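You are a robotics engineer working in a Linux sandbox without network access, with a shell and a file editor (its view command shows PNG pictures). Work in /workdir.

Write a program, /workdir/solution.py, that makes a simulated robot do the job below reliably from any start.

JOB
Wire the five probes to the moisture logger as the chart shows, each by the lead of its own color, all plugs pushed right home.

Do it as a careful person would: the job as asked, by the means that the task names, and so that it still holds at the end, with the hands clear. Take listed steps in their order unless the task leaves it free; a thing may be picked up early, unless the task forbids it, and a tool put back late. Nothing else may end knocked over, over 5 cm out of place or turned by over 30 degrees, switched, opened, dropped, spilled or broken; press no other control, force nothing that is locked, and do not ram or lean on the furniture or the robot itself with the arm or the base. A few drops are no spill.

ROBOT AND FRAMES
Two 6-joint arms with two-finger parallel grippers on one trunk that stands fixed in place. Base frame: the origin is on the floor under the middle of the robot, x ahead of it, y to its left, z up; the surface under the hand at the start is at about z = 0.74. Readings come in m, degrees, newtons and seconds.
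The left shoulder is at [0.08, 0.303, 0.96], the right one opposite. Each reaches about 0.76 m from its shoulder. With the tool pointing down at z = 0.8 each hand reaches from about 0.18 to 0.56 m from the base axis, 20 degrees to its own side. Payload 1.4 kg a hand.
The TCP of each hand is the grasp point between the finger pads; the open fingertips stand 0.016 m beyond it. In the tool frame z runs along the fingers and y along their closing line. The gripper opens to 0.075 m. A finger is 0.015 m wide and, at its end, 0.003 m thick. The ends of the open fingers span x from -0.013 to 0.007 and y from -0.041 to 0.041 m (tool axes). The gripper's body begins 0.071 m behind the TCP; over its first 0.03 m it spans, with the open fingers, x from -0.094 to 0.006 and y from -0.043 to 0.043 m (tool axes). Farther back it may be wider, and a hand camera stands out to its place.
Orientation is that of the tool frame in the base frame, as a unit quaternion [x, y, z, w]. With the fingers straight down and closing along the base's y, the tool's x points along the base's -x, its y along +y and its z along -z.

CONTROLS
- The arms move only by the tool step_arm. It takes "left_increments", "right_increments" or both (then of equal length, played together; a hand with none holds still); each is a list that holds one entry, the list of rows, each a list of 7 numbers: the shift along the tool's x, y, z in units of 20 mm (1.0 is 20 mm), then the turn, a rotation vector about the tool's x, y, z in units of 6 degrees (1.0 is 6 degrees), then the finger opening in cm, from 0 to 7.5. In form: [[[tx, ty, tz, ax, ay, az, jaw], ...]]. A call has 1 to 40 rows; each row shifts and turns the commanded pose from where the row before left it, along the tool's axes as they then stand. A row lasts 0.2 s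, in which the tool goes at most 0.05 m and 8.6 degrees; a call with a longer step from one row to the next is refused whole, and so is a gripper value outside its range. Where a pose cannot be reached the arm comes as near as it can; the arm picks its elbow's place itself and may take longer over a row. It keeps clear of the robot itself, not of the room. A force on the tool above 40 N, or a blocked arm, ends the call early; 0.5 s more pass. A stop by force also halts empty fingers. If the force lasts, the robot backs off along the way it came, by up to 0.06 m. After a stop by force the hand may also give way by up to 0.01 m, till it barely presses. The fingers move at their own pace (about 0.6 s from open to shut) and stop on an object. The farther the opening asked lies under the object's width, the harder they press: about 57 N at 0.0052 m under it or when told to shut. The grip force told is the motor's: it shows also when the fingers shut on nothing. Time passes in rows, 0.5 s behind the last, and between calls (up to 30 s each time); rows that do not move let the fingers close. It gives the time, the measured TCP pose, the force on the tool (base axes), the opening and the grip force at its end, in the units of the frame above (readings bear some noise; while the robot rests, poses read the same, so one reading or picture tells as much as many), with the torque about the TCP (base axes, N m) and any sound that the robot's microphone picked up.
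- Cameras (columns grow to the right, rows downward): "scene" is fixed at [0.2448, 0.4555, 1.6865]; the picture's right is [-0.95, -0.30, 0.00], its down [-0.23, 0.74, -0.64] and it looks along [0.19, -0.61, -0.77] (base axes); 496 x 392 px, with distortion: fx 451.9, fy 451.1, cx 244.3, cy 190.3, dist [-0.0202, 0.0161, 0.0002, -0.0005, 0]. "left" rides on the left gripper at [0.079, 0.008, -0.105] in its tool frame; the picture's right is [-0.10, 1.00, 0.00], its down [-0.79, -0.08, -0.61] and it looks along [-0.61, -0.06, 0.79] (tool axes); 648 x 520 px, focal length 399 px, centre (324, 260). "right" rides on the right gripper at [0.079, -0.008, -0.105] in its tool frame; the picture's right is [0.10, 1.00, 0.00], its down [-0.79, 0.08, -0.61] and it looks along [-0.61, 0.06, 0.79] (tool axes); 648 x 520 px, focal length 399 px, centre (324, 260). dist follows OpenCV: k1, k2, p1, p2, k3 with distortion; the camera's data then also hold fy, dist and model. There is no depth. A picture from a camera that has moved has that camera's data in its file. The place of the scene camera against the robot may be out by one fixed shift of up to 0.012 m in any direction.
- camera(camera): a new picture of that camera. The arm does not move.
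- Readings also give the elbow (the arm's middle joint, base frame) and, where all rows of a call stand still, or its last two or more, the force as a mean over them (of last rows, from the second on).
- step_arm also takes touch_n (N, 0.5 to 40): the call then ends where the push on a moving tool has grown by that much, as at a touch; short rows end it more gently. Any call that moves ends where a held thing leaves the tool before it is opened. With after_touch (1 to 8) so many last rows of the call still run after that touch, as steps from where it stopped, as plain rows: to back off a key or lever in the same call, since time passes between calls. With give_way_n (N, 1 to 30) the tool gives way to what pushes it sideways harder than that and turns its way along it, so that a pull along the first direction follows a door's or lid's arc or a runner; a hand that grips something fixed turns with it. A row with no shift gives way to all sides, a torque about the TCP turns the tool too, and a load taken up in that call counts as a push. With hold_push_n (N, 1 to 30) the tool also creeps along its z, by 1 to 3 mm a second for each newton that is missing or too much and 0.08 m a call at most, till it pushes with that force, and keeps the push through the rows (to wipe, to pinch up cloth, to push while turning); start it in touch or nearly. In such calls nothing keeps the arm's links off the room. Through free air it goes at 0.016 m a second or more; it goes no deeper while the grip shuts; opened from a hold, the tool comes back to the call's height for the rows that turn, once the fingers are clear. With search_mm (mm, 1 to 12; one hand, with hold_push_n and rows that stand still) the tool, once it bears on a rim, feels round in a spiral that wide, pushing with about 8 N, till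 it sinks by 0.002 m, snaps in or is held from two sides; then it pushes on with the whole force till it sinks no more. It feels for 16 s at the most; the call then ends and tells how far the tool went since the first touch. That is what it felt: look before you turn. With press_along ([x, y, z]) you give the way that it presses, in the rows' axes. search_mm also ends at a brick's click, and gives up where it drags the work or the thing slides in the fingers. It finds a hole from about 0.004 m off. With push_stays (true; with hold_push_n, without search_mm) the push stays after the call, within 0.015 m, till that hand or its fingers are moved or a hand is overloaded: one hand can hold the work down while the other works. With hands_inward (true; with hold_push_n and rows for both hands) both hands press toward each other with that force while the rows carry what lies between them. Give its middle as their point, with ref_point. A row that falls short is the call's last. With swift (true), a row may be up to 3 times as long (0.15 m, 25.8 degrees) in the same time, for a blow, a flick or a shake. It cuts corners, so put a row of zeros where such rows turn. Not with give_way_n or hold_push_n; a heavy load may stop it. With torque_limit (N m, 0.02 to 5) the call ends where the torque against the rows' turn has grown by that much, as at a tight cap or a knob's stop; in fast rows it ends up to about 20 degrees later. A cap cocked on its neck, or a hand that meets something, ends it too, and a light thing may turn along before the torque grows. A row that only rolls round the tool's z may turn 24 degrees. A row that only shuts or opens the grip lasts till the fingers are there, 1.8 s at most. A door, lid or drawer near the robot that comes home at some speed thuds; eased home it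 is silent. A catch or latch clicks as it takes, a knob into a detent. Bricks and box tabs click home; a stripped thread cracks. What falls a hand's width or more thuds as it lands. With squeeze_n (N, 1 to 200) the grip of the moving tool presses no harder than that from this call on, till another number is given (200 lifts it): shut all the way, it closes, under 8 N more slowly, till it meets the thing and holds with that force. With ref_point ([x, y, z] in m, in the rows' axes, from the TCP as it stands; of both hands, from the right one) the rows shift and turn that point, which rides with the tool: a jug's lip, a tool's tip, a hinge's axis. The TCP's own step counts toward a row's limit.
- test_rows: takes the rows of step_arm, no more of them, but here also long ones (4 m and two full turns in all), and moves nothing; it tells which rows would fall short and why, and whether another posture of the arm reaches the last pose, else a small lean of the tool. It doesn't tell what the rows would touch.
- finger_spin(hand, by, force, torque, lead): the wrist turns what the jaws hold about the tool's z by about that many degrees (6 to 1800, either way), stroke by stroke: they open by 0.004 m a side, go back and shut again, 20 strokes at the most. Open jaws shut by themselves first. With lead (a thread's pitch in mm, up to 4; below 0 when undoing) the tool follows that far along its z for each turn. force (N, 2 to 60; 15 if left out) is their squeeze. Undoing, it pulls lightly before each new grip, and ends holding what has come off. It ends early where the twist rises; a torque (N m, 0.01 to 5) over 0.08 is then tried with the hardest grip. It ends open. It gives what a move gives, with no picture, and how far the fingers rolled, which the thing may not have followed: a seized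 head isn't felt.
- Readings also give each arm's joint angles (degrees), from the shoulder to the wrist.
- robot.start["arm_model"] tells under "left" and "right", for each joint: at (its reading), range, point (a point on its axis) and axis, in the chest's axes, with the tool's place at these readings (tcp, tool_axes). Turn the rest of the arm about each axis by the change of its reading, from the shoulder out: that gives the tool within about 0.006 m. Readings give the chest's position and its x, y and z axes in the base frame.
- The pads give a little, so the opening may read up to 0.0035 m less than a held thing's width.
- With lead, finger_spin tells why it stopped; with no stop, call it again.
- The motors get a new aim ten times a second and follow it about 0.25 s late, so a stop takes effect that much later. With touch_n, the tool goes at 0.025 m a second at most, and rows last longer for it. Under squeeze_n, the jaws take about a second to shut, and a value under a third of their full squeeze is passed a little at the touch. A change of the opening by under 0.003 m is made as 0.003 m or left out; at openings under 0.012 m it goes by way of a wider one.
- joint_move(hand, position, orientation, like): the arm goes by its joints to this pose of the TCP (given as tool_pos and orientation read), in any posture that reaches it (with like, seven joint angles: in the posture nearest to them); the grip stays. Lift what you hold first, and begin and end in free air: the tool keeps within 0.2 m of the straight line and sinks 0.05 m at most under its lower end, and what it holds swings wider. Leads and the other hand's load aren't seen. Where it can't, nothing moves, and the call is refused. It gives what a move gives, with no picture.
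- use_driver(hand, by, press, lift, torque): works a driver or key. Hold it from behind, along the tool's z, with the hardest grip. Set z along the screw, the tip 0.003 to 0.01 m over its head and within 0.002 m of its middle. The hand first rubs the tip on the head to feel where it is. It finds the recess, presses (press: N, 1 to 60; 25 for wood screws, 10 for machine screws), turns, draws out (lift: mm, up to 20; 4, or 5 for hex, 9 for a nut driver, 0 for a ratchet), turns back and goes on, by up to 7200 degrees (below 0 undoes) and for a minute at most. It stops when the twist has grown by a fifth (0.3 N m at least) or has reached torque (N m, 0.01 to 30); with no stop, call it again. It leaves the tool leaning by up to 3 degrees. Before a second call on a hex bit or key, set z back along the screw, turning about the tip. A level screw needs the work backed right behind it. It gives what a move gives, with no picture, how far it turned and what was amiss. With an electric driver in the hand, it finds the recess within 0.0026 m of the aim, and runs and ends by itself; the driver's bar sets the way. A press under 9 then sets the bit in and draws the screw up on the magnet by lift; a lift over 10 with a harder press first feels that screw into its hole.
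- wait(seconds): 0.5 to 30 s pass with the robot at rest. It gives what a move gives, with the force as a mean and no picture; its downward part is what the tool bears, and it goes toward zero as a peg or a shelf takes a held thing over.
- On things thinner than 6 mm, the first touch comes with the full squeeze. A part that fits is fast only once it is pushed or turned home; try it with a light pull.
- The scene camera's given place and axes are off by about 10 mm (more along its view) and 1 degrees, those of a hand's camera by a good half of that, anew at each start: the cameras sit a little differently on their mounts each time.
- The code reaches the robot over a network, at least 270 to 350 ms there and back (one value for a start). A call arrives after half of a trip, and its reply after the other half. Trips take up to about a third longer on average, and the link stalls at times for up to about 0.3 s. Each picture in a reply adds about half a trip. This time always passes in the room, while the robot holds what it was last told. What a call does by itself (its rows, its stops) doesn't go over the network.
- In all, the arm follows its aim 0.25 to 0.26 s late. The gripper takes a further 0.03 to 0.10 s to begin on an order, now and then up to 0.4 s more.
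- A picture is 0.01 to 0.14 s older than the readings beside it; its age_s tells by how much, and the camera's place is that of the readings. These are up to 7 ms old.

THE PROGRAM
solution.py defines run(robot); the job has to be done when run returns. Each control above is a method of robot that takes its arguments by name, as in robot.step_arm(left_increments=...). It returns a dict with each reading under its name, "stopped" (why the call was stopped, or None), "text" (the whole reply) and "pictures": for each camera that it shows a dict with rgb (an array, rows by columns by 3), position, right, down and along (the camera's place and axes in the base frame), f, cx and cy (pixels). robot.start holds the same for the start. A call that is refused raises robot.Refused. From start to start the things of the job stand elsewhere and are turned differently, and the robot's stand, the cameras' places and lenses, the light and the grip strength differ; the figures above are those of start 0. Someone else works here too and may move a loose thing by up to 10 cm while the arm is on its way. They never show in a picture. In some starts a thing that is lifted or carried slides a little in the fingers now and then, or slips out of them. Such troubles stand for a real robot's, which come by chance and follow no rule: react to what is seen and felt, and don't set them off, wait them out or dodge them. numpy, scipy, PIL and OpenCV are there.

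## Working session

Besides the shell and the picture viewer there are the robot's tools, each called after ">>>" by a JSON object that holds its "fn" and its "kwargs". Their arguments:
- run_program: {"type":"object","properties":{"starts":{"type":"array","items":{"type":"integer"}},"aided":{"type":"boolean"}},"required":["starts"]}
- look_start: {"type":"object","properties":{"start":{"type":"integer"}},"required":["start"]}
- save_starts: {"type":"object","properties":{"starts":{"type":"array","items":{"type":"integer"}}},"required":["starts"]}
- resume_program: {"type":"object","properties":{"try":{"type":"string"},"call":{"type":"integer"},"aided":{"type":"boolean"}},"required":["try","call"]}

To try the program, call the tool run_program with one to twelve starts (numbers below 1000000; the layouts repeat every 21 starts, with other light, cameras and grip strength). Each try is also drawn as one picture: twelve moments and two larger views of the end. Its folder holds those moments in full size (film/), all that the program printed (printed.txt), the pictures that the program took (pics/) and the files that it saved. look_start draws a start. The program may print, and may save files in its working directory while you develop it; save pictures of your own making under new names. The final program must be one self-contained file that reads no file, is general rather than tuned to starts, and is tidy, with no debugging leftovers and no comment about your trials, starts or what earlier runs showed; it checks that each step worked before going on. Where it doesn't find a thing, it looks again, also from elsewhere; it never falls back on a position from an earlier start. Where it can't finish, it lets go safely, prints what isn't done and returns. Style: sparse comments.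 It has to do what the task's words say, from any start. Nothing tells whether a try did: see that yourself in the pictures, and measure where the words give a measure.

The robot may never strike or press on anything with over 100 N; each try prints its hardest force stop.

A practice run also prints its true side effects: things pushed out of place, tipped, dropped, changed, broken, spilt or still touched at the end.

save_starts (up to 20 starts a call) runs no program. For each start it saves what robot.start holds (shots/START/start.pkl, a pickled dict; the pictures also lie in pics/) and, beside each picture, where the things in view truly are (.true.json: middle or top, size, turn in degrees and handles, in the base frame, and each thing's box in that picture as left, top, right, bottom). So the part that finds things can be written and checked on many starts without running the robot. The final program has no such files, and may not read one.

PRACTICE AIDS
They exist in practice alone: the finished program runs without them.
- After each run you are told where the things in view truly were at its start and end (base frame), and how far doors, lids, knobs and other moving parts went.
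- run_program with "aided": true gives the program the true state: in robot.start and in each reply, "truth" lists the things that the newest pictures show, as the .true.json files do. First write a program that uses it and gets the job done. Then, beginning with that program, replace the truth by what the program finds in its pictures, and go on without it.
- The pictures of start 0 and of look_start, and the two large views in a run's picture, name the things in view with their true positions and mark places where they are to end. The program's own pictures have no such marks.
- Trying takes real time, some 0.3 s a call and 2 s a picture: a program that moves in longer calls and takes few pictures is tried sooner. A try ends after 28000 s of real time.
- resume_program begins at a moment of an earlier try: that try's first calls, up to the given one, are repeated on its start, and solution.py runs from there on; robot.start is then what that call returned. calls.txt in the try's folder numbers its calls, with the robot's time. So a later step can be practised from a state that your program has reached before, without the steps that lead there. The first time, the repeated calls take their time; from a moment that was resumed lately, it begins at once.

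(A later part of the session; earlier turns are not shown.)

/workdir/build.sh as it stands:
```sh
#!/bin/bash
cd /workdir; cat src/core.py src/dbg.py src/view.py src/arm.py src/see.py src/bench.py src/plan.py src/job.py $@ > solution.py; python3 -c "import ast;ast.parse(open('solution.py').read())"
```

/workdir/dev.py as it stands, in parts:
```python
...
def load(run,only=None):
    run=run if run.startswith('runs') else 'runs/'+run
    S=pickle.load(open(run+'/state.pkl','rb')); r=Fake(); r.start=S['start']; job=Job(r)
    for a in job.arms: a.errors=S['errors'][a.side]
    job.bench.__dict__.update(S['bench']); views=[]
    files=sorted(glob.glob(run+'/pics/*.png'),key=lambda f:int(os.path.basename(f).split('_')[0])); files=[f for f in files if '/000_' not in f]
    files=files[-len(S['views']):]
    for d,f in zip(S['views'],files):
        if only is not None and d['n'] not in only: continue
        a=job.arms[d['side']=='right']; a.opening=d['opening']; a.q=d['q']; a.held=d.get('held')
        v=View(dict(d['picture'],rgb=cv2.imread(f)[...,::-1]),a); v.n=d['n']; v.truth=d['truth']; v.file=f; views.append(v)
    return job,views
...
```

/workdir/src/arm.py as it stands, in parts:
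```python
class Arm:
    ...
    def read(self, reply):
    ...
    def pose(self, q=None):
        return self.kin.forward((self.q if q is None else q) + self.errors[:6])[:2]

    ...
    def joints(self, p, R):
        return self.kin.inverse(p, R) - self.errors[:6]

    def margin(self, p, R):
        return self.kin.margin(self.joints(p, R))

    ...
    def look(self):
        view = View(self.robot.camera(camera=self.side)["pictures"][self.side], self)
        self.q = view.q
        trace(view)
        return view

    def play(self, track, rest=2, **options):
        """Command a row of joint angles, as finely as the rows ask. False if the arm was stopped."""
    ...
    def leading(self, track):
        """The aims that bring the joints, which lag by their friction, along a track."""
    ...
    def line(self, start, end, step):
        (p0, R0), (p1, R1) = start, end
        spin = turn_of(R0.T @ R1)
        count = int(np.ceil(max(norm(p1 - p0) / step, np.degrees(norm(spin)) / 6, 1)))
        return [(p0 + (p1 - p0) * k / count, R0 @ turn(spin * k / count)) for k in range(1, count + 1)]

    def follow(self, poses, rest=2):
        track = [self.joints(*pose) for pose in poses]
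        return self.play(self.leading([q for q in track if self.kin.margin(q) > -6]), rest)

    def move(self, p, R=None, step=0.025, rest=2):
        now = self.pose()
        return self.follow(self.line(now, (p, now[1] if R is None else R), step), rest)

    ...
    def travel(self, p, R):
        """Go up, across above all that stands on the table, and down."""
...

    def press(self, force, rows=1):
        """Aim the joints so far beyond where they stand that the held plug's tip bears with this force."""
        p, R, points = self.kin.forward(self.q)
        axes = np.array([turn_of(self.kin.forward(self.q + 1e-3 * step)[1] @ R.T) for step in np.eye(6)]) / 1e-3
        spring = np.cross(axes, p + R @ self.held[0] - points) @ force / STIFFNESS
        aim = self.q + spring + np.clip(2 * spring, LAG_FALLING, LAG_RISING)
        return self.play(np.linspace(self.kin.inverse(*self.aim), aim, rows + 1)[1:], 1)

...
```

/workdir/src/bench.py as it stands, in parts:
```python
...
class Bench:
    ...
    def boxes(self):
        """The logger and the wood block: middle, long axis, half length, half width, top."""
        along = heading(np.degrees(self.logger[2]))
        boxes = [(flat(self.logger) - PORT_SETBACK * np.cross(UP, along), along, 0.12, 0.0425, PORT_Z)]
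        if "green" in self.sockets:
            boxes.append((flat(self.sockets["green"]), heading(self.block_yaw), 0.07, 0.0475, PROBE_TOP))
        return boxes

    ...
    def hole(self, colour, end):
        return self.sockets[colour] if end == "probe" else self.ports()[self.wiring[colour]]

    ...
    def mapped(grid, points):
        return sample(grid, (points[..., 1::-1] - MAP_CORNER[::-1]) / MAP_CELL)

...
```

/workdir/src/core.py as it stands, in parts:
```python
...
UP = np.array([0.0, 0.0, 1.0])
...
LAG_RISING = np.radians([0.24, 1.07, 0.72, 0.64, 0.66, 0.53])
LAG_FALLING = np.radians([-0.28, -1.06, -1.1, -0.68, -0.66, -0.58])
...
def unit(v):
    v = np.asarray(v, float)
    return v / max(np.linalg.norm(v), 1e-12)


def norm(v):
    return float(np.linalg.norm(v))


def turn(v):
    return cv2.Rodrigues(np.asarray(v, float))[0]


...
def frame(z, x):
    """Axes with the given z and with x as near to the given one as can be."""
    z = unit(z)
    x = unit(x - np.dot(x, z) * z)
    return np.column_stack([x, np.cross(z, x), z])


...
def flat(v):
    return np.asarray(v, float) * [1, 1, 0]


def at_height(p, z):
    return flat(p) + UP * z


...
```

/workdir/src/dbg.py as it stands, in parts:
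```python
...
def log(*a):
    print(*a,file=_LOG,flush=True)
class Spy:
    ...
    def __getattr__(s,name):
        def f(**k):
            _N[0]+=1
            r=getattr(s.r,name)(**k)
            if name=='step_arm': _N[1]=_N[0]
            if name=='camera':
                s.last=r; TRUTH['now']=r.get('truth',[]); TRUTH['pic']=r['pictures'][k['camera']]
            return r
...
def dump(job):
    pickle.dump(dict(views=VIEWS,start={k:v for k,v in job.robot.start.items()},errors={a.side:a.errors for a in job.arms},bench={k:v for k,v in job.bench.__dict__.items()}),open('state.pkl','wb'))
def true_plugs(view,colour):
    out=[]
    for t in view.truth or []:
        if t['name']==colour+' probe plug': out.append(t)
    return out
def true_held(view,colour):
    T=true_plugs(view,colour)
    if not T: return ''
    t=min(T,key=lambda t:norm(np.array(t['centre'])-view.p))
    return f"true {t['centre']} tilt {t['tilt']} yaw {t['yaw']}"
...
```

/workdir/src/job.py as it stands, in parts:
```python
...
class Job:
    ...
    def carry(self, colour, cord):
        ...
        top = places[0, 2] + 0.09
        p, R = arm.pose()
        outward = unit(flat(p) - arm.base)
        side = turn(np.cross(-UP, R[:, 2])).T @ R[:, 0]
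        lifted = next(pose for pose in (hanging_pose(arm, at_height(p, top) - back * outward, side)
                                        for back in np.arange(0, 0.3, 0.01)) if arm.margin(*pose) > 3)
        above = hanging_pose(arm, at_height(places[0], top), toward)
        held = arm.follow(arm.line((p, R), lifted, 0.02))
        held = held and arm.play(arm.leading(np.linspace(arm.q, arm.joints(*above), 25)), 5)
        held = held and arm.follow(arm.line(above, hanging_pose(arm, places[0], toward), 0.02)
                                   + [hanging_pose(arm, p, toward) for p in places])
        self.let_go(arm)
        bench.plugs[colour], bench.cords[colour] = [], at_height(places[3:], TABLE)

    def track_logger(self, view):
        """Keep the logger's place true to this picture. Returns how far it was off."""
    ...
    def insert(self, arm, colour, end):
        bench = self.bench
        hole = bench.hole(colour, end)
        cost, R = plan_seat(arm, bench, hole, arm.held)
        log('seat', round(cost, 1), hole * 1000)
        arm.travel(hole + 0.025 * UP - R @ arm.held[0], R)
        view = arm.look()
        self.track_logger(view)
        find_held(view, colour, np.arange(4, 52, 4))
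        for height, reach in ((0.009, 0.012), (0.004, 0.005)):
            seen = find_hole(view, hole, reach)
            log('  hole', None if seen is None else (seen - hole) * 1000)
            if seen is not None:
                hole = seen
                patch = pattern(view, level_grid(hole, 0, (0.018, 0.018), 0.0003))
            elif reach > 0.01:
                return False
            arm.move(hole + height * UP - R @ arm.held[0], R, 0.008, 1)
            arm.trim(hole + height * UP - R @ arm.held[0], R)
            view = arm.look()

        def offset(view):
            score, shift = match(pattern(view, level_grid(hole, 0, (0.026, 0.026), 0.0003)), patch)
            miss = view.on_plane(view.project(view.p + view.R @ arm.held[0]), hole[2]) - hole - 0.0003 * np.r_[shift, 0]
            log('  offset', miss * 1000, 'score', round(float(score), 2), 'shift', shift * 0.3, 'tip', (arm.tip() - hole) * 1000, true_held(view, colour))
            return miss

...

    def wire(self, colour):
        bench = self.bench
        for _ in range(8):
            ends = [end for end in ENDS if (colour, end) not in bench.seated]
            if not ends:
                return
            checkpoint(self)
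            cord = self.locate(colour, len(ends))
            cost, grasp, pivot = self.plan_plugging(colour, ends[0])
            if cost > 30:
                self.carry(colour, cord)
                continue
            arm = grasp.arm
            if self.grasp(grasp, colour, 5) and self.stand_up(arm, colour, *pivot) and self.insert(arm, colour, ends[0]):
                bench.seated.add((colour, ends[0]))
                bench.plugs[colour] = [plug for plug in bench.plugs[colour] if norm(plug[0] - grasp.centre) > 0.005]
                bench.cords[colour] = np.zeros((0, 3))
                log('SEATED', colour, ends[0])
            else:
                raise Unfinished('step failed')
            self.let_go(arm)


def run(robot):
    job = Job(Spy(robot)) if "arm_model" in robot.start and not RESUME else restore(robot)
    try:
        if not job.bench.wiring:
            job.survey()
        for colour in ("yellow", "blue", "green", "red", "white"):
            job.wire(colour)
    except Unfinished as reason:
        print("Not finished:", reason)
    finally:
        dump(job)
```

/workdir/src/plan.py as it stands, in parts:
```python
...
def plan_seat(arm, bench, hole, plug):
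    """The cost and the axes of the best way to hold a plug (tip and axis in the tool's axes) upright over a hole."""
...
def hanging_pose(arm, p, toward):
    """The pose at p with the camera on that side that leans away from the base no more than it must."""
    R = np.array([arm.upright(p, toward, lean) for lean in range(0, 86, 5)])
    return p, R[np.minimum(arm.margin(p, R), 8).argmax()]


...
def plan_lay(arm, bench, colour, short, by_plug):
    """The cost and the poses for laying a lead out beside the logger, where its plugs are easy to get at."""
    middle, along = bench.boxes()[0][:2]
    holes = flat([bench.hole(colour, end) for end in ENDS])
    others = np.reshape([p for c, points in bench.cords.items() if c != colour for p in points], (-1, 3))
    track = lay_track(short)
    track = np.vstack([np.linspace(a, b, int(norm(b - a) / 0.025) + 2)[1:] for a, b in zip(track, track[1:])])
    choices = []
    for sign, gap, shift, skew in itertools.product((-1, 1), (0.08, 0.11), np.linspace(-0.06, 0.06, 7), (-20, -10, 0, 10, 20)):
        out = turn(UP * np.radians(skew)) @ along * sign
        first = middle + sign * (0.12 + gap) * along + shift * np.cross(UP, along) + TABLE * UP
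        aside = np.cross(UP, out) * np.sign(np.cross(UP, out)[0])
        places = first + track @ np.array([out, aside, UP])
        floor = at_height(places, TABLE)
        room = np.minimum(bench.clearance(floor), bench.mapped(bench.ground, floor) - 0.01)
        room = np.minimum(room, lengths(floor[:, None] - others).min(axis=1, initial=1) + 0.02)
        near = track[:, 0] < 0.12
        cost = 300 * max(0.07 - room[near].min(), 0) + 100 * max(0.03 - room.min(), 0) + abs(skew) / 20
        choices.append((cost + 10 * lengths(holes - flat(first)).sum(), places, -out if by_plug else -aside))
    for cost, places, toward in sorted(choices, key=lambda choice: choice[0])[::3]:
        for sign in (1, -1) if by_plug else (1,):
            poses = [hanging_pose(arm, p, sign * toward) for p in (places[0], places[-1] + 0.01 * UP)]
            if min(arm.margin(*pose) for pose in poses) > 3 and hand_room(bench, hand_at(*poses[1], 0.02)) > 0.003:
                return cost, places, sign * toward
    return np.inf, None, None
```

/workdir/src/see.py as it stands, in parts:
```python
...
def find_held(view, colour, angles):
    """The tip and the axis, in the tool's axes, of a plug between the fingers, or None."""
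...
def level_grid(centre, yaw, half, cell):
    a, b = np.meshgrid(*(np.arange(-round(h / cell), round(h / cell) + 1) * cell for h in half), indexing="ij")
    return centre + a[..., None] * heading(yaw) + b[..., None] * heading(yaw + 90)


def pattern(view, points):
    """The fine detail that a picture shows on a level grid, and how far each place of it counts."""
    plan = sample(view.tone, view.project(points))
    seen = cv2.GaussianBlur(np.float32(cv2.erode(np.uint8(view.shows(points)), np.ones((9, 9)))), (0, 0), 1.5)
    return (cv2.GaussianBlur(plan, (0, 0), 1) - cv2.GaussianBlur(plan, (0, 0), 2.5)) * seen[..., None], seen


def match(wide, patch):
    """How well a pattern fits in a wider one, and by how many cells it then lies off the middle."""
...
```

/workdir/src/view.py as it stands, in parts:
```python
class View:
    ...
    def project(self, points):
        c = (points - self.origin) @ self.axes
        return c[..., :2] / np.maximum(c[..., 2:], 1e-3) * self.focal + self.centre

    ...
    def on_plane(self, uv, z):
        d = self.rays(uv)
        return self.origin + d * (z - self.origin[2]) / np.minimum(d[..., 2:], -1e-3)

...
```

View /workdir/v/a.png

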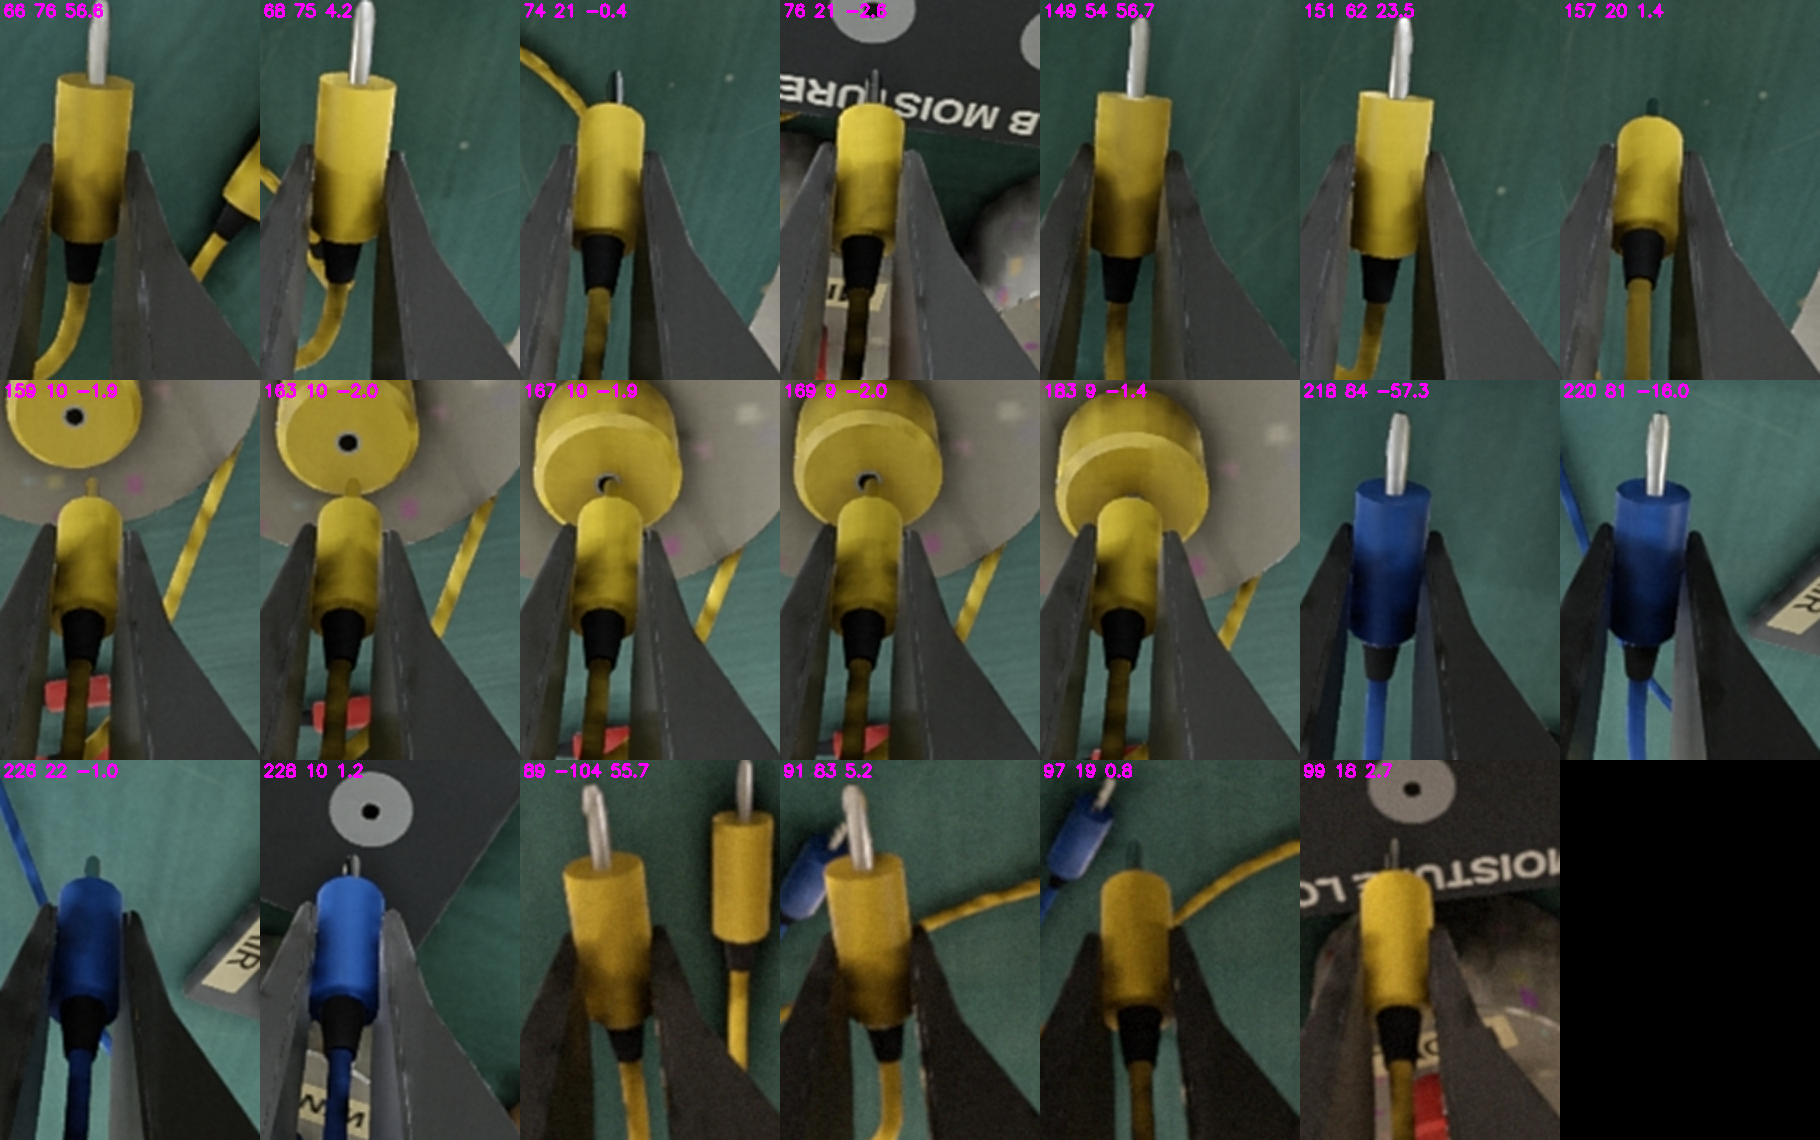

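```bash
cd /workdir && python3 - <<'EOF'
s=open('src/job.py').read()
i=s.index("        def offset(view):"); j=s.index("    def wire(self")
s=s[:i]+'''        away = unit(flat(hole - view.origin))

        def offset():
            view = arm.look()
            score, shift = match(pattern(view, level_grid(hole, 0, (0.028, 0.028), 0.0003)), patch)
            miss = view.on_plane(view.project(view.p + view.R @ arm.held[0]), hole[2]) - hole - 0.0003 * np.r_[shift, 0]
            log('  offset', np.array([miss @ away, miss @ np.cross(UP, away)]) * 1000, 'score', round(float(score), 2), 'shift', shift * 0.3, 'tip', (arm.tip() - hole) * 1000, true_held(view, colour))
            return miss

        arm.move(hole + 0.003 * away - 0.001 * UP - R @ arm.held[0], R, 0.004, 0)
        for _ in range(5):
            z = arm.tip()[2]
            arm.press(-3.5 * UP)
            if z - arm.tip()[2] < 0.0007:
                break
        miss = offset()
        for bias in (0, -0.0015, 0.0015, -0.003):
            drag = 0.5
            for _ in range(14):
                error = miss - bias * away
                if norm(error) < 0.0006 or drag > 2.4:
                    break
                arm.press(-3.5 * UP - unit(error) * (drag + 120 * min(norm(error), 0.004)))
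                miss, last = offset(), miss
                drag += 0.4 * (norm(miss - last) < 0.0004)
                log('   drag', round(drag, 1))
            for force in range(7, 29, 3):
                arm.press(-force * UP, 2)
                log('  push', force)
                if "snap" in arm.text:
                    log('  SNAP', force)
                    arm.press(-(force + 2) * UP, 2)
                    arm.press(0 * UP, 2)
                    offset()
                    return True
                miss = offset()
                if force > 9 and miss @ away > -0.003:
                    break
            else:
                p, R = arm.pose()
                pivot = hole - 0.004 * UP
                for a, b in ((4, 0), (-4, 0), (0, 4), (0, -4), (8, 0), (-8, 0)):
                    tilt = turn(np.radians(a) * np.cross(UP, away) + np.radians(b) * away)
                    arm.press(-20 * UP, 2, arm.joints(pivot + tilt @ (p - pivot), tilt @ R))
                    log('  wiggle', a, b)
                    if "snap" in arm.text:
                        log('  SNAP', a, b)
                        arm.press(0 * UP, 2)
                        offset()
                        return True
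                    miss = offset()
            arm.press(-3 * UP, 2)
            miss = offset()
        return False

'''+s[j:]
s=s.replace('''        arm.travel(hole + 0.025 * UP - R @ arm.held[0], R)
        view = arm.look()
        self.track_logger(view)
        find_held(view, colour, np.arange(4, 52, 4))
''','''        arm.held = true_axis(self, arm, colour, hole, R)
        cost, R = plan_seat(arm, bench, hole, arm.held)
        arm.travel(hole + 0.025 * UP - R @ arm.held[0], R)
        view = arm.look()
''')
s=s.replace("for height, reach in ((0.009, 0.012), (0.004, 0.005)):","away = unit(flat(hole - view.origin))\n        for height, reach in ((0.009, 0.012), (0.005, 0.005)):")
s=s.replace("hole + height * UP - R","hole + height * UP + 0.003 * away - R")
s=s.replace("        away = unit(flat(hole - view.origin))\n\n        def offset","        def offset")
s=s.replace('''        held = held and arm.follow(arm.line(above, hanging_pose(arm, places[0], toward), 0.02)
                                   + [hanging_pose(arm, p, toward) for p in places])
''','''        spy(self, arm, colour)
        held = held and arm.follow(arm.line(above, hanging_pose(arm, places[0], toward), 0.02))
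        for part in np.array_split(places, 3):
            spy(self, arm, colour)
            held = held and arm.follow([hanging_pose(arm, p, toward) for p in part])
        spy(self, arm, colour)
''')
s=s.replace("        held = held and arm.play(arm.leading(np.linspace","        spy(self, arm, colour)\n        held = held and arm.play(arm.leading(np.linspace")
s=s.replace('("yellow", "blue", "green", "red", "white")','("blue", "yellow", "green", "red", "white")')
open('src/job.py','w').write(s)
s=open('src/arm.py').read()
s=s.replace('''    def press(self, force, rows=1):''','''    def press(self, force, rows=1, q=None):''')
s=s.replace('''        aim = self.q + spring + np.clip(2 * spring, LAG_FALLING, LAG_RISING)
''','''        q = self.q if q is None else q
        aim = q + spring + np.clip(2 * spring + 10 * (q - self.q), LAG_FALLING, LAG_RISING)
''')
open('src/arm.py','w').write(s)
s=open('src/plan.py').read()
s=s.replace("-out if by_plug else -aside))","-out if by_plug else unit(out - aside)))")
s=s.replace("bench.mapped(bench.ground, floor) - 0.01)","bench.mapped(bench.ground, floor) - 0.04)")
open('src/plan.py','w').write(s)
s=open('src/dbg.py').read()
s+='''def spy(job,arm,colour):
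    v=arm.look(); T=job.robot.camera(camera='scene').get('truth',[])+(v.truth or [])
    off=job.__dict__.setdefault('off',None)
    lg=[t for t in T if 'logger' in t['name']]
    if lg: job.off=off=flat(job.bench.boxes()[0][0]-lg[0]['centre'])
    P={tuple(t['centre']) for t in T if t['name']==colour+' probe plug'}
    log('  SPY',v.n,'tcp',v.p*1000,'x',v.R[:,0]*100,'plugs rel',[(np.array(p)+(0 if off is None else off)-at_height(v.p,0))*1000 for p in P])
def true_axis(job,arm,colour,hole,R):
    D=[]; p=at_height(hole,0.92)
    for k,rv in enumerate(([0,14,0],[0,-10,0],[12,0,0],[-12,0,0])):
        B=frame(-UP,flat(R[:,0])); Rk=turn(B@np.radians(rv))@R
        if arm.margin(p,Rk)<0: continue
        arm.travel(p,Rk); v=arm.look(); T=true_plugs(v,colour)
        if T: D.append((v.R,min(T,key=lambda t:norm(np.array(t['centre'])-v.p))['tilt']))
    ax=lambda x:unit([np.sin(x[0]),x[1],np.cos(x[0])])
    a0=np.arctan2(arm.held[1][0],arm.held[1][2])
    f=least_squares(lambda x:[np.degrees(np.arccos(-(Rk@ax(x))[2]))-t for Rk,t in D]+[x[0]-a0,x[1]],[a0,0.0])
    log('TRUEAXIS',v.n,colour,np.degrees(f.x),'resid',f.fun,'est',np.degrees([a0,arm.held[1][1]]))
    import json; json.dump(dict(n=v.n,colour=colour,x=f.x.tolist()),open(f'axis{v.n}.json','w'))
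    tip,axis=arm.held; front=tip-0.014*axis
    return front+0.014*ax(f.x),ax(f.x)
'''
s=s.replace("if name=='camera':","if name=='camera' and k['camera']!='scene':")
open('src/dbg.py','w').write(s)
s=open('dev.py').read()
s=s.replace("if '/000_' not in f]","if '/000_' not in f and 'scene' not in f]")
open('dev.py','w').write(s)
EOF
./build.sh
```

```text
(no output)
```

>>> {"fn": "run_program", "kwargs": {"starts": [0,2,3,15,16,20], "aided": true}}

```text
start 0: the program ran to its end; ended at 319 s after 145 calls; force stops 0; side effects: none; picture: runs/015_start0/film.png
truly, at the start (base frame, m): blue probe lead middle [0.395, -0.561, 0.743]; blue probe plug middle [0.35, -0.442, 0.746], turned 19.0 degrees; blue probe plug middle [0.397, -0.433, 0.746], turned 34.0 degrees; green probe lead middle [0.666, -0.275, 0.743]; green probe plug middle [0.614, -0.166, 0.746], turned -161.0 degrees; green probe plug middle [0.657, -0.144, 0.746], turned -159.0 degrees; yellow probe lead middle [0.361, -0.073, 0.743]; yellow probe plug middle [0.328, 0.04, 0.746], turned 141.0 degrees; yellow probe plug middle [0.376, 0.043, 0.746], turned 10.0 degrees; white probe lead middle [0.593, 0.059, 0.743]; white probe plug middle [0.502, 0.153, 0.746], turned -171.0 degrees; white probe plug middle [0.547, 0.167, 0.746], turned -171.0 degrees; red probe lead middle [0.689, -0.582, 0.743]; red probe plug middle [0.669, -0.456, 0.746], turned 37.0 degrees; red probe plug middle [0.718, -0.458, 0.746], turned 168.0 degrees; moisture logger middle [0.379, -0.265, 0.762], turned -89.0 degrees
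truly, at the end (base frame, m): blue probe lead middle [0.458, -0.199, 0.815]; blue probe plug middle [0.439, -0.36, 0.75], turned 167.0 degrees; blue probe plug middle [0.382, -0.175, 0.797], turned 31.0 degrees; green probe lead middle [0.666, -0.275, 0.743]; green probe plug middle [0.614, -0.166, 0.746], turned -161.0 degrees; green probe plug middle [0.657, -0.144, 0.746], turned -159.0 degrees; yellow probe lead middle [0.361, -0.073, 0.743]; white probe lead middle [0.593, 0.059, 0.743]; white probe plug middle [0.547, 0.167, 0.746], turned -171.0 degrees; red probe lead middle [0.689, -0.582, 0.743]; red probe plug middle [0.669, -0.456, 0.746], turned 37.0 degrees; red probe plug middle [0.718, -0.458, 0.746], turned 168.0 degrees; oak test block middle [0.508, 0.014, 0.775], turned -97.0 degrees; air probe stand middle [0.486, -0.569, 0.775], turned -109.0 degrees; door slab core middle [0.496, -0.423, 0.775], turned -95.0 degrees; window slab core middle [0.509, -0.154, 0.775], turned -90.0 degrees
Not finished: the blue lead is out of reach

start 2: the program ran to its end; ended at 153 s after 56 calls; force stops 0; side effects: none; picture: runs/015_start2/film.png
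truly, at the start (base frame, m): blue probe lead middle [0.455, -0.617, 0.743]; blue probe plug middle [0.362, -0.528, 0.746], turned 42.0 degrees; blue probe plug middle [0.402, -0.5, 0.746], turned 47.0 degrees; green probe lead middle [0.632, -0.365, 0.743]; green probe plug middle [0.606, -0.252, 0.746], turned -170.0 degrees; green probe plug middle [0.652, -0.239, 0.746], turned -168.0 degrees; yellow probe lead middle [0.325, -0.08, 0.743]; yellow probe plug middle [0.367, 0.041, 0.746], turned -29.0 degrees; yellow probe plug middle [0.409, 0.017, 0.746], turned -29.0 degrees; white probe lead middle [0.585, -0.104, 0.743]; white probe plug middle [0.595, 0.024, 0.746], turned 152.0 degrees; white probe plug middle [0.641, 0.009, 0.746], turned 155.0 degrees; red probe lead middle [0.601, -0.585, 0.743]; red probe plug middle [0.629, -0.461, 0.746], turned 173.0 degrees; moisture logger middle [0.386, -0.266, 0.762], turned -91.0 degrees; long walnut block middle [0.352, 0.595, 0.749], turned -91.0 degrees
truly, at the end (base frame, m): blue probe lead middle [0.455, -0.617, 0.743]; blue probe plug middle [0.362, -0.528, 0.746], turned 42.0 degrees; blue probe plug middle [0.402, -0.5, 0.746], turned 47.0 degrees; green probe lead middle [0.632, -0.365, 0.743]; green probe plug middle [0.606, -0.252, 0.746], turned -170.0 degrees; green probe plug middle [0.652, -0.239, 0.746], turned -168.0 degrees; yellow probe lead middle [0.325, -0.08, 0.743]; yellow probe plug middle [0.367, 0.041, 0.746], turned -29.0 degrees; yellow probe plug middle [0.409, 0.017, 0.746], turned -29.0 degrees; white probe lead middle [0.585, -0.104, 0.743]; red probe lead middle [0.601, -0.585, 0.743]; red probe plug middle [0.581, -0.459, 0.746], turned 31.0 degrees; red probe plug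 middle [0.629, -0.461, 0.746], turned 173.0 degrees; air probe stand middle [0.509, -0.537, 0.775], turned -93.0 degrees; door slab core middle [0.5, -0.425, 0.775], turned -90.0 degrees; middle slab core middle [0.499, -0.301, 0.775], turned -87.0 degrees
Not finished: step failed

start 3: the program ran to its end; ended at 277 s after 154 calls; force stops 0; side effects: ml blue lead a is still touched; ml blue lead is still touched; picture: runs/015_start3/film.png
truly, at the start (base frame, m): blue probe lead middle [0.292, -0.562, 0.737]; blue probe plug middle [0.341, -0.443, 0.746], turned -35.0 degrees; blue probe plug middle [0.38, -0.471, 0.746], turned -35.0 degrees; green probe lead middle [0.662, -0.324, 0.743]; green probe plug middle [0.585, -0.222, 0.746], turned -171.0 degrees; green probe plug middle [0.628, -0.2, 0.746], turned -162.0 degrees; yellow probe lead middle [0.415, 0.11, 0.743]; yellow probe plug middle [0.435, 0.215, 0.746], turned 148.0 degrees; yellow probe plug middle [0.483, 0.219, 0.746], turned 9.0 degrees; white probe lead middle [0.697, -0.001, 0.743]; white probe plug middle [0.625, 0.1, 0.746], turned -156.0 degrees; white probe plug middle [0.666, 0.126, 0.746], turned -154.0 degrees; red probe lead middle [0.618, -0.549, 0.743]; red probe plug middle [0.645, -0.425, 0.746], turned 14.0 degrees; red probe plug middle [0.689, -0.444, 0.746], turned 146.0 degrees; moisture logger middle [0.378, -0.22, 0.762], turned -89.0 degrees
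truly, at the end (base frame, m): blue probe lead middle [0.424, -0.196, 0.802]; blue probe plug middle [0.386, -0.127, 0.811], turned 54.0 degrees; blue probe plug middle [0.436, -0.357, 0.747], turned -10.0 degrees; green probe lead middle [0.662, -0.324, 0.743]; green probe plug middle [0.585, -0.222, 0.746], turned -171.0 degrees; green probe plug middle [0.628, -0.2, 0.746], turned -162.0 degrees; yellow probe lead middle [0.415, 0.11, 0.743]; yellow probe plug middle [0.435, 0.215, 0.746], turned 148.0 degrees; yellow probe plug middle [0.483, 0.219, 0.746], turned 9.0 degrees; white probe lead middle [0.697, -0.001, 0.743]; white probe plug middle [0.625, 0.1, 0.746], turned -156.0 degrees; white probe plug middle [0.666, 0.126, 0.746], turned -154.0 degrees; red probe lead middle [0.618, -0.549, 0.743]; red probe plug middle [0.645, -0.425, 0.746], turned 14.0 degrees; red probe plug middle [0.689, -0.444, 0.746], turned 146.0 degrees; moisture logger middle [0.378, -0.22, 0.762], turned -89.0 degrees
Not finished: step failed

start 15: the program ran to its end; ended at 206 s after 77 calls; force stops 0; side effects: ml blue lead a is still touched; ml blue lead is still touched; picture: runs/015_start15/film.png
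truly, at the start (base frame, m): blue probe lead middle [0.289, -0.043, 0.736]; blue probe plug middle [0.328, 0.078, 0.746], turned -30.0 degrees; blue probe plug middle [0.369, 0.054, 0.746], turned -31.0 degrees; green probe lead middle [0.636, 0.259, 0.743]; green probe plug middle [0.598, 0.381, 0.746], turned 169.0 degrees; green probe plug middle [0.646, 0.386, 0.746], turned 178.0 degrees; yellow probe lead middle [0.322, 0.586, 0.743]; yellow probe plug middle [0.328, 0.713, 0.746], turned -2.0 degrees; yellow probe plug middle [0.374, 0.702, 0.746], turned -3.0 degrees; white probe lead middle [0.651, 0.529, 0.743]; white probe plug middle [0.588, 0.641, 0.746], turned 178.0 degrees; white probe plug middle [0.634, 0.656, 0.746], turned -172.0 degrees; red probe lead middle [0.637, -0.037, 0.743]; red probe plug middle [0.601, 0.085, 0.746], turned 44.0 degrees; red probe plug middle [0.649, 0.09, 0.746], turned 175.0 degrees; air probe stand middle [0.52, -0.005, 0.775], turned -97.0 degrees
truly, at the end (base frame, m): blue probe lead middle [0.461, 0.317, 0.813]; blue probe plug middle [0.388, 0.384, 0.826], turned 42.0 degrees; green probe lead middle [0.636, 0.259, 0.743]; green probe plug middle [0.646, 0.386, 0.746], turned 178.0 degrees; yellow probe lead middle [0.322, 0.586, 0.743]; yellow probe plug middle [0.328, 0.713, 0.746], turned -2.0 degrees; yellow probe plug middle [0.374, 0.702, 0.746], turned -3.0 degrees; white probe lead middle [0.651, 0.529, 0.743]; white probe plug middle [0.588, 0.641, 0.746], turned 178.0 degrees; white probe plug middle [0.634, 0.656, 0.746], turned -172.0 degrees; moisture logger middle [0.385, 0.296, 0.762], turned -87.0 degrees; window slab core middle [0.509, 0.441, 0.775], turned -94.0 degrees; middle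 slab core middle [0.512, 0.293, 0.775], turned -75.0 degrees; oak test block middle [0.499, 0.608, 0.775], turned -83.0 degrees; door slab core middle [0.504, 0.145, 0.775], turned -91.0 degrees; wiring chart middle [0.816, 0.399, 0.873], turned -99.0 degrees
Not finished: step failed

start 16: the program ran to its end; ended at 267 s after 155 calls; force stops 0; side effects: ml blue lead b is still touched; ml blue lead is still touched; picture: runs/015_start16/film.png
truly, at the start (base frame, m): blue probe lead middle [0.397, -0.576, 0.743]; blue probe plug middle [0.357, -0.466, 0.746], turned 32.0 degrees; blue probe plug middle [0.4, -0.444, 0.746], turned 36.0 degrees; green probe lead middle [0.61, -0.34, 0.743]; green probe plug middle [0.587, -0.214, 0.746], turned 152.0 degrees; green probe plug middle [0.635, -0.215, 0.746], turned 169.0 degrees; yellow probe lead middle [0.383, -0.029, 0.743]; yellow probe plug middle [0.32, 0.058, 0.746], turned 17.0 degrees; yellow probe plug middle [0.367, 0.051, 0.747], turned -143.0 degrees; white probe lead middle [0.579, 0.152, 0.743]; white probe plug middle [0.488, 0.246, 0.746], turned -179.0 degrees; white probe plug middle [0.535, 0.255, 0.746], turned 178.0 degrees; red probe lead middle [0.613, -0.514, 0.743]; red probe plug middle [0.614, -0.387, 0.747], turned -120.0 degrees; red probe plug middle [0.661, -0.396, 0.746], turned 154.0 degrees; moisture logger middle [0.379, -0.223, 0.762], turned -94.0 degrees
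truly, at the end (base frame, m): blue probe lead middle [0.489, -0.148, 0.801]; blue probe plug middle [0.44, -0.279, 0.75], turned 140.0 degrees; blue probe plug middle [0.388, -0.125, 0.811], turned 39.0 degrees; green probe lead middle [0.61, -0.34, 0.743]; green probe plug middle [0.587, -0.214, 0.746], turned 152.0 degrees; green probe plug middle [0.635, -0.215, 0.746], turned 169.0 degrees; yellow probe lead middle [0.383, -0.029, 0.743]; yellow probe plug middle [0.32, 0.058, 0.746], turned 17.0 degrees; yellow probe plug middle [0.367, 0.051, 0.747], turned -143.0 degrees; white probe lead middle [0.579, 0.152, 0.743]; white probe plug middle [0.488, 0.246, 0.746], turned -179.0 degrees; red probe lead middle [0.613, -0.514, 0.743]; red probe plug middle [0.614, -0.387, 0.747], turned -120.0 degrees; red probe plug middle [0.661, -0.396, 0.746], turned 154.0 degrees; moisture logger middle [0.379, -0.223, 0.762], turned -94.0 degrees; window slab core middle [0.519, -0.094, 0.775], turned -95.0 degrees
Not finished: step failed

start 20: the program ran to its end; ended at 285 s after 133 calls; force stops 0; side effects: none; picture: runs/015_start20/film.png
truly, at the start (base frame, m): blue probe lead middle [0.33, -0.552, 0.743]; blue probe plug middle [0.319, -0.425, 0.746], turned 0.0 degrees; blue probe plug middle [0.367, -0.43, 0.746], turned 25.0 degrees; green probe lead middle [0.612, -0.39, 0.743]; green probe plug middle [0.61, -0.265, 0.746], turned 159.0 degrees; green probe plug middle [0.656, -0.278, 0.746], turned 154.0 degrees; yellow probe lead middle [0.366, -0.022, 0.743]; yellow probe plug middle [0.367, 0.099, 0.746], turned 106.0 degrees; yellow probe plug middle [0.413, 0.084, 0.746], turned -12.0 degrees; white probe lead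 middle [0.585, 0.118, 0.743]; white probe plug middle [0.534, 0.235, 0.746], turned 159.0 degrees; white probe plug middle [0.581, 0.245, 0.746], turned -180.0 degrees; red probe lead middle [0.573, -0.607, 0.743]; red probe plug middle [0.6, -0.483, 0.746], turned 152.0 degrees; red probe plug middle [0.644, -0.502, 0.746], turned 144.0 degrees; moisture logger middle [0.382, -0.218, 0.762], turned -91.0 degrees
truly, at the end (base frame, m): blue probe lead middle [0.331, -0.191, 0.746]; blue probe plug middle [0.28, -0.196, 0.555], turned -57.0 degrees; blue probe plug middle [0.389, -0.128, 0.797], turned 36.0 degrees; green probe lead middle [0.612, -0.39, 0.743]; green probe plug middle [0.61, -0.265, 0.746], turned 159.0 degrees; green probe plug middle [0.656, -0.278, 0.746], turned 154.0 degrees; yellow probe lead middle [0.366, -0.022, 0.743]; yellow probe plug middle [0.367, 0.099, 0.746], turned 106.0 degrees; yellow probe plug middle [0.413, 0.084, 0.746], turned -12.0 degrees; white probe lead middle [0.585, 0.118, 0.743]; white probe plug middle [0.534, 0.235, 0.746], turned 159.0 degrees; white probe plug middle [0.581, 0.245, 0.746], turned -180.0 degrees; red probe lead middle [0.573, -0.607, 0.743]; red probe plug middle [0.6, -0.483, 0.746], turned 152.0 degrees; red probe plug middle [0.644, -0.502, 0.746], turned 144.0 degrees; oak test block middle [0.499, 0.105, 0.775], turned -90.0 degrees
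Not finished: the blue lead is out of reach
```

```bash
cd /workdir; wc -l src/*.py; cat param; ls runs | tail -12; cat src/core.py
```

```text
  156 src/arm.py
  179 src/bench.py
  144 src/core.py
   73 src/dbg.py
  370 src/job.py
   89 src/motion0.py
  168 src/plan.py
  262 src/see.py
  133 src/view.py
 1574 total
012_start38
013_start0
013_start15
014_start0
014_start15
014_start2
015_start0
015_start15
015_start16
015_start2
015_start20
015_start3
import collections
import itertools

import cv2
import numpy as np
from scipy.optimize import least_squares
from scipy.sparse.csgraph import dijkstra
from scipy.spatial.transform import Rotation as Rot

UP = np.array([0.0, 0.0, 1.0])
JOINTS = [0, 1, 3, 4, 5, 6]
LAG_RISING = np.radians([0.24, 1.07, 0.72, 0.64, 0.66, 0.53])
LAG_FALLING = np.radians([-0.28, -1.06, -1.1, -0.68, -0.66, -0.58])
STIFFNESS = np.array([80.0, 80, 80, 10, 10, 10])
# A finger in sections along the tool's z: z, x of its sloping flank, thickness.
FINGER = [(0.016, -0.004, 0.003), (0.0, -0.016, 0.006), (-0.03, -0.042, 0.016), (-0.054, -0.094, 0.028)]
FINGERTIPS = np.array([[0.0024, -0.0411, 0.016], [0.0024, 0.0411, 0.016]])

TABLE, PORT_Z, PROBE_TOP, SOCKET_Z = 0.74, 0.7853, 0.79, 0.81
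PORT_PITCH, PORT_RADIUS, PORT_SETBACK, SOCKET_RADIUS = 0.0454, 0.0095, 0.004, 0.014
PLUG_RADIUS, PLUG_HALF, PIN_RADIUS, PIN_LENGTH = 0.0065, 0.0142, 0.002, 0.014
MAP_CORNER, MAP_SIZE, MAP_CELL = np.array([0.1, -1.1]), (230, 550), 0.004
CORD_RADIUS, LEAD_LENGTH = 0.002, 0.53
PINCH, LEVER, HOVER, TRAVEL_Z = np.array([-0.001, 0.0, 0.0095]), 0.033, 0.06, 0.89
COLOURS = ("blue", "green", "yellow", "white", "red")
ENDS = ("port", "probe")

Grasp = collections.namedtuple("Grasp", "cost arm centre axis radius tilt opening which", defaults=[None] * 7)


def unit(v):
    v = np.asarray(v, float)
    return v / max(np.linalg.norm(v), 1e-12)


def norm(v):
    return float(np.linalg.norm(v))


def turn(v):
    return cv2.Rodrigues(np.asarray(v, float))[0]


def turn_of(R):
    return Rot.from_matrix(R).as_rotvec()


def heading(deg):
    return np.array([np.cos(np.radians(deg)), np.sin(np.radians(deg)), 0.0])


def frame(z, x):
    """Axes with the given z and with x as near to the given one as can be."""
    z = unit(z)
    x = unit(x - np.dot(x, z) * z)
    return np.column_stack([x, np.cross(z, x), z])


def wrap(angle):
    return (angle + np.pi) % (2 * np.pi) - np.pi


def flat(v):
    return np.asarray(v, float) * [1, 1, 0]


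def at_height(p, z):
    return flat(p) + UP * z


def lengths(v):
    return np.linalg.norm(v, axis=-1)


def circle(radius, count=36):
    angle = np.linspace(0, 2 * np.pi, count, endpoint=False)
    return radius * np.column_stack([np.cos(angle), np.sin(angle), 0 * angle])


def turns(axis, angles):
    return Rot.from_rotvec(np.multiply.outer(np.atleast_1d(angles), axis)).as_matrix()


class Kinematics:
    """A base yaw, three parallel pitch joints, a wrist yaw and a roll."""

    def __init__(self, start, side):
        model = start["arm_model"][side]
        chest = np.array(start["chest position"])
        self.at = np.radians(model["at"])[JOINTS]
        self.range = np.radians(model["range"])[JOINTS]
        self.point = np.array(model["point"])[JOINTS] + chest
        self.axis = np.array([unit(model["axis"][k]) for k in JOINTS])
        self.tcp = np.array(model["tcp"]) + chest
        self.axes = Rot.from_matrix(np.array(model["tool_axes"]).T).as_matrix()
        wrist = self.point[5] + self.axis[5] * np.dot(self.point[4] - self.point[5], self.axis[5])
        self.wrist = self.axes.T @ (wrist - self.tcp)
        outward = np.cross(self.axis[1], UP)
        self.bearing = np.arctan2(outward[1], outward[0])
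        chain = np.vstack([self.point[1:4], wrist]) - self.point[0]
        chain = chain @ outward - 1j * chain[:, 2]
        self.shoulder, self.links = chain[0], np.diff(chain)
        self.pitch = np.arctan2(-self.axes[2, 2], self.axes[:, 2] @ outward)
        self.yaw = np.arcsin(self.axes[:, 2] @ self.axis[1])
        self.yaw_sign = np.sign(np.cross(self.axis[4], self.axes[:, 2]) @ self.axis[1])

    def forward(self, q):
        """The tool's position and axes, and a point on each joint's axis."""
        R, t = np.eye(3), np.zeros(3)
        points = np.empty((6, 3))
        for i, d in enumerate(q - self.at):
            points[i] = R @ self.point[i] + t
            R = R @ turn(self.axis[i] * d)
            t = points[i] - R @ self.point[i]
        return R @ self.tcp + t, R @ self.axes, points

    def inverse(self, p, R):
        """Joint angles for one pose or many; NaN where the arm is too short."""
        single = np.ndim(R) == 2 and np.ndim(p) == 1
        R = np.reshape(R, (-1, 3, 3))
        w = p + R @ self.wrist - self.point[0]
        R = np.broadcast_to(R, (len(w), 3, 3))
        z = R[:, :, 2]
        bearing = np.arctan2(w[:, 1], w[:, 0])
        c, s = np.cos(bearing), np.sin(bearing)
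        pitch = wrap(np.arctan2(-z[:, 2], z[:, 0] * c + z[:, 1] * s) - self.pitch)
        upper, fore, last = self.links
        span = np.hypot(w[:, 0], w[:, 1]) - 1j * w[:, 2] - self.shoulder - last * np.exp(1j * pitch)
        cosine = (abs(span) ** 2 - abs(upper) ** 2 - abs(fore) ** 2) / (2 * abs(upper * fore))
        elbow = np.arccos(np.clip(cosine, -1, 1)) - np.angle(fore / upper)
        lift = np.angle(span / (upper + fore * np.exp(1j * elbow)))
        yaw = (np.arcsin(np.clip(z[:, 1] * c - z[:, 0] * s, -1, 1)) - self.yaw) * self.yaw_sign
        swivel = wrap(bearing - self.bearing)
        rest = (turns(UP, swivel) @ turns(self.axis[1], pitch) @ turns(self.axis[4], yaw)).transpose(0, 2, 1)
        roll = Rot.from_matrix(rest @ R @ self.axes.T).as_rotvec() @ self.axis[5]
        q = np.column_stack([swivel * self.axis[0, 2], lift, elbow, pitch - lift - elbow, yaw, roll])
        q = wrap(q + self.at)
        q[np.abs(cosine) > 1] = np.nan
        return q[0] if single else q

    def margin(self, q):
        """Degrees to the nearest joint stop; a straight elbow and a sideways wrist count as stops."""
        room = np.degrees(np.minimum(q - self.range[:, 0], self.range[:, 1] - q)) - [0, 0, 10, 0, 12, 0]
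        return np.nan_to_num(room, nan=-99).min(axis=-1)
```

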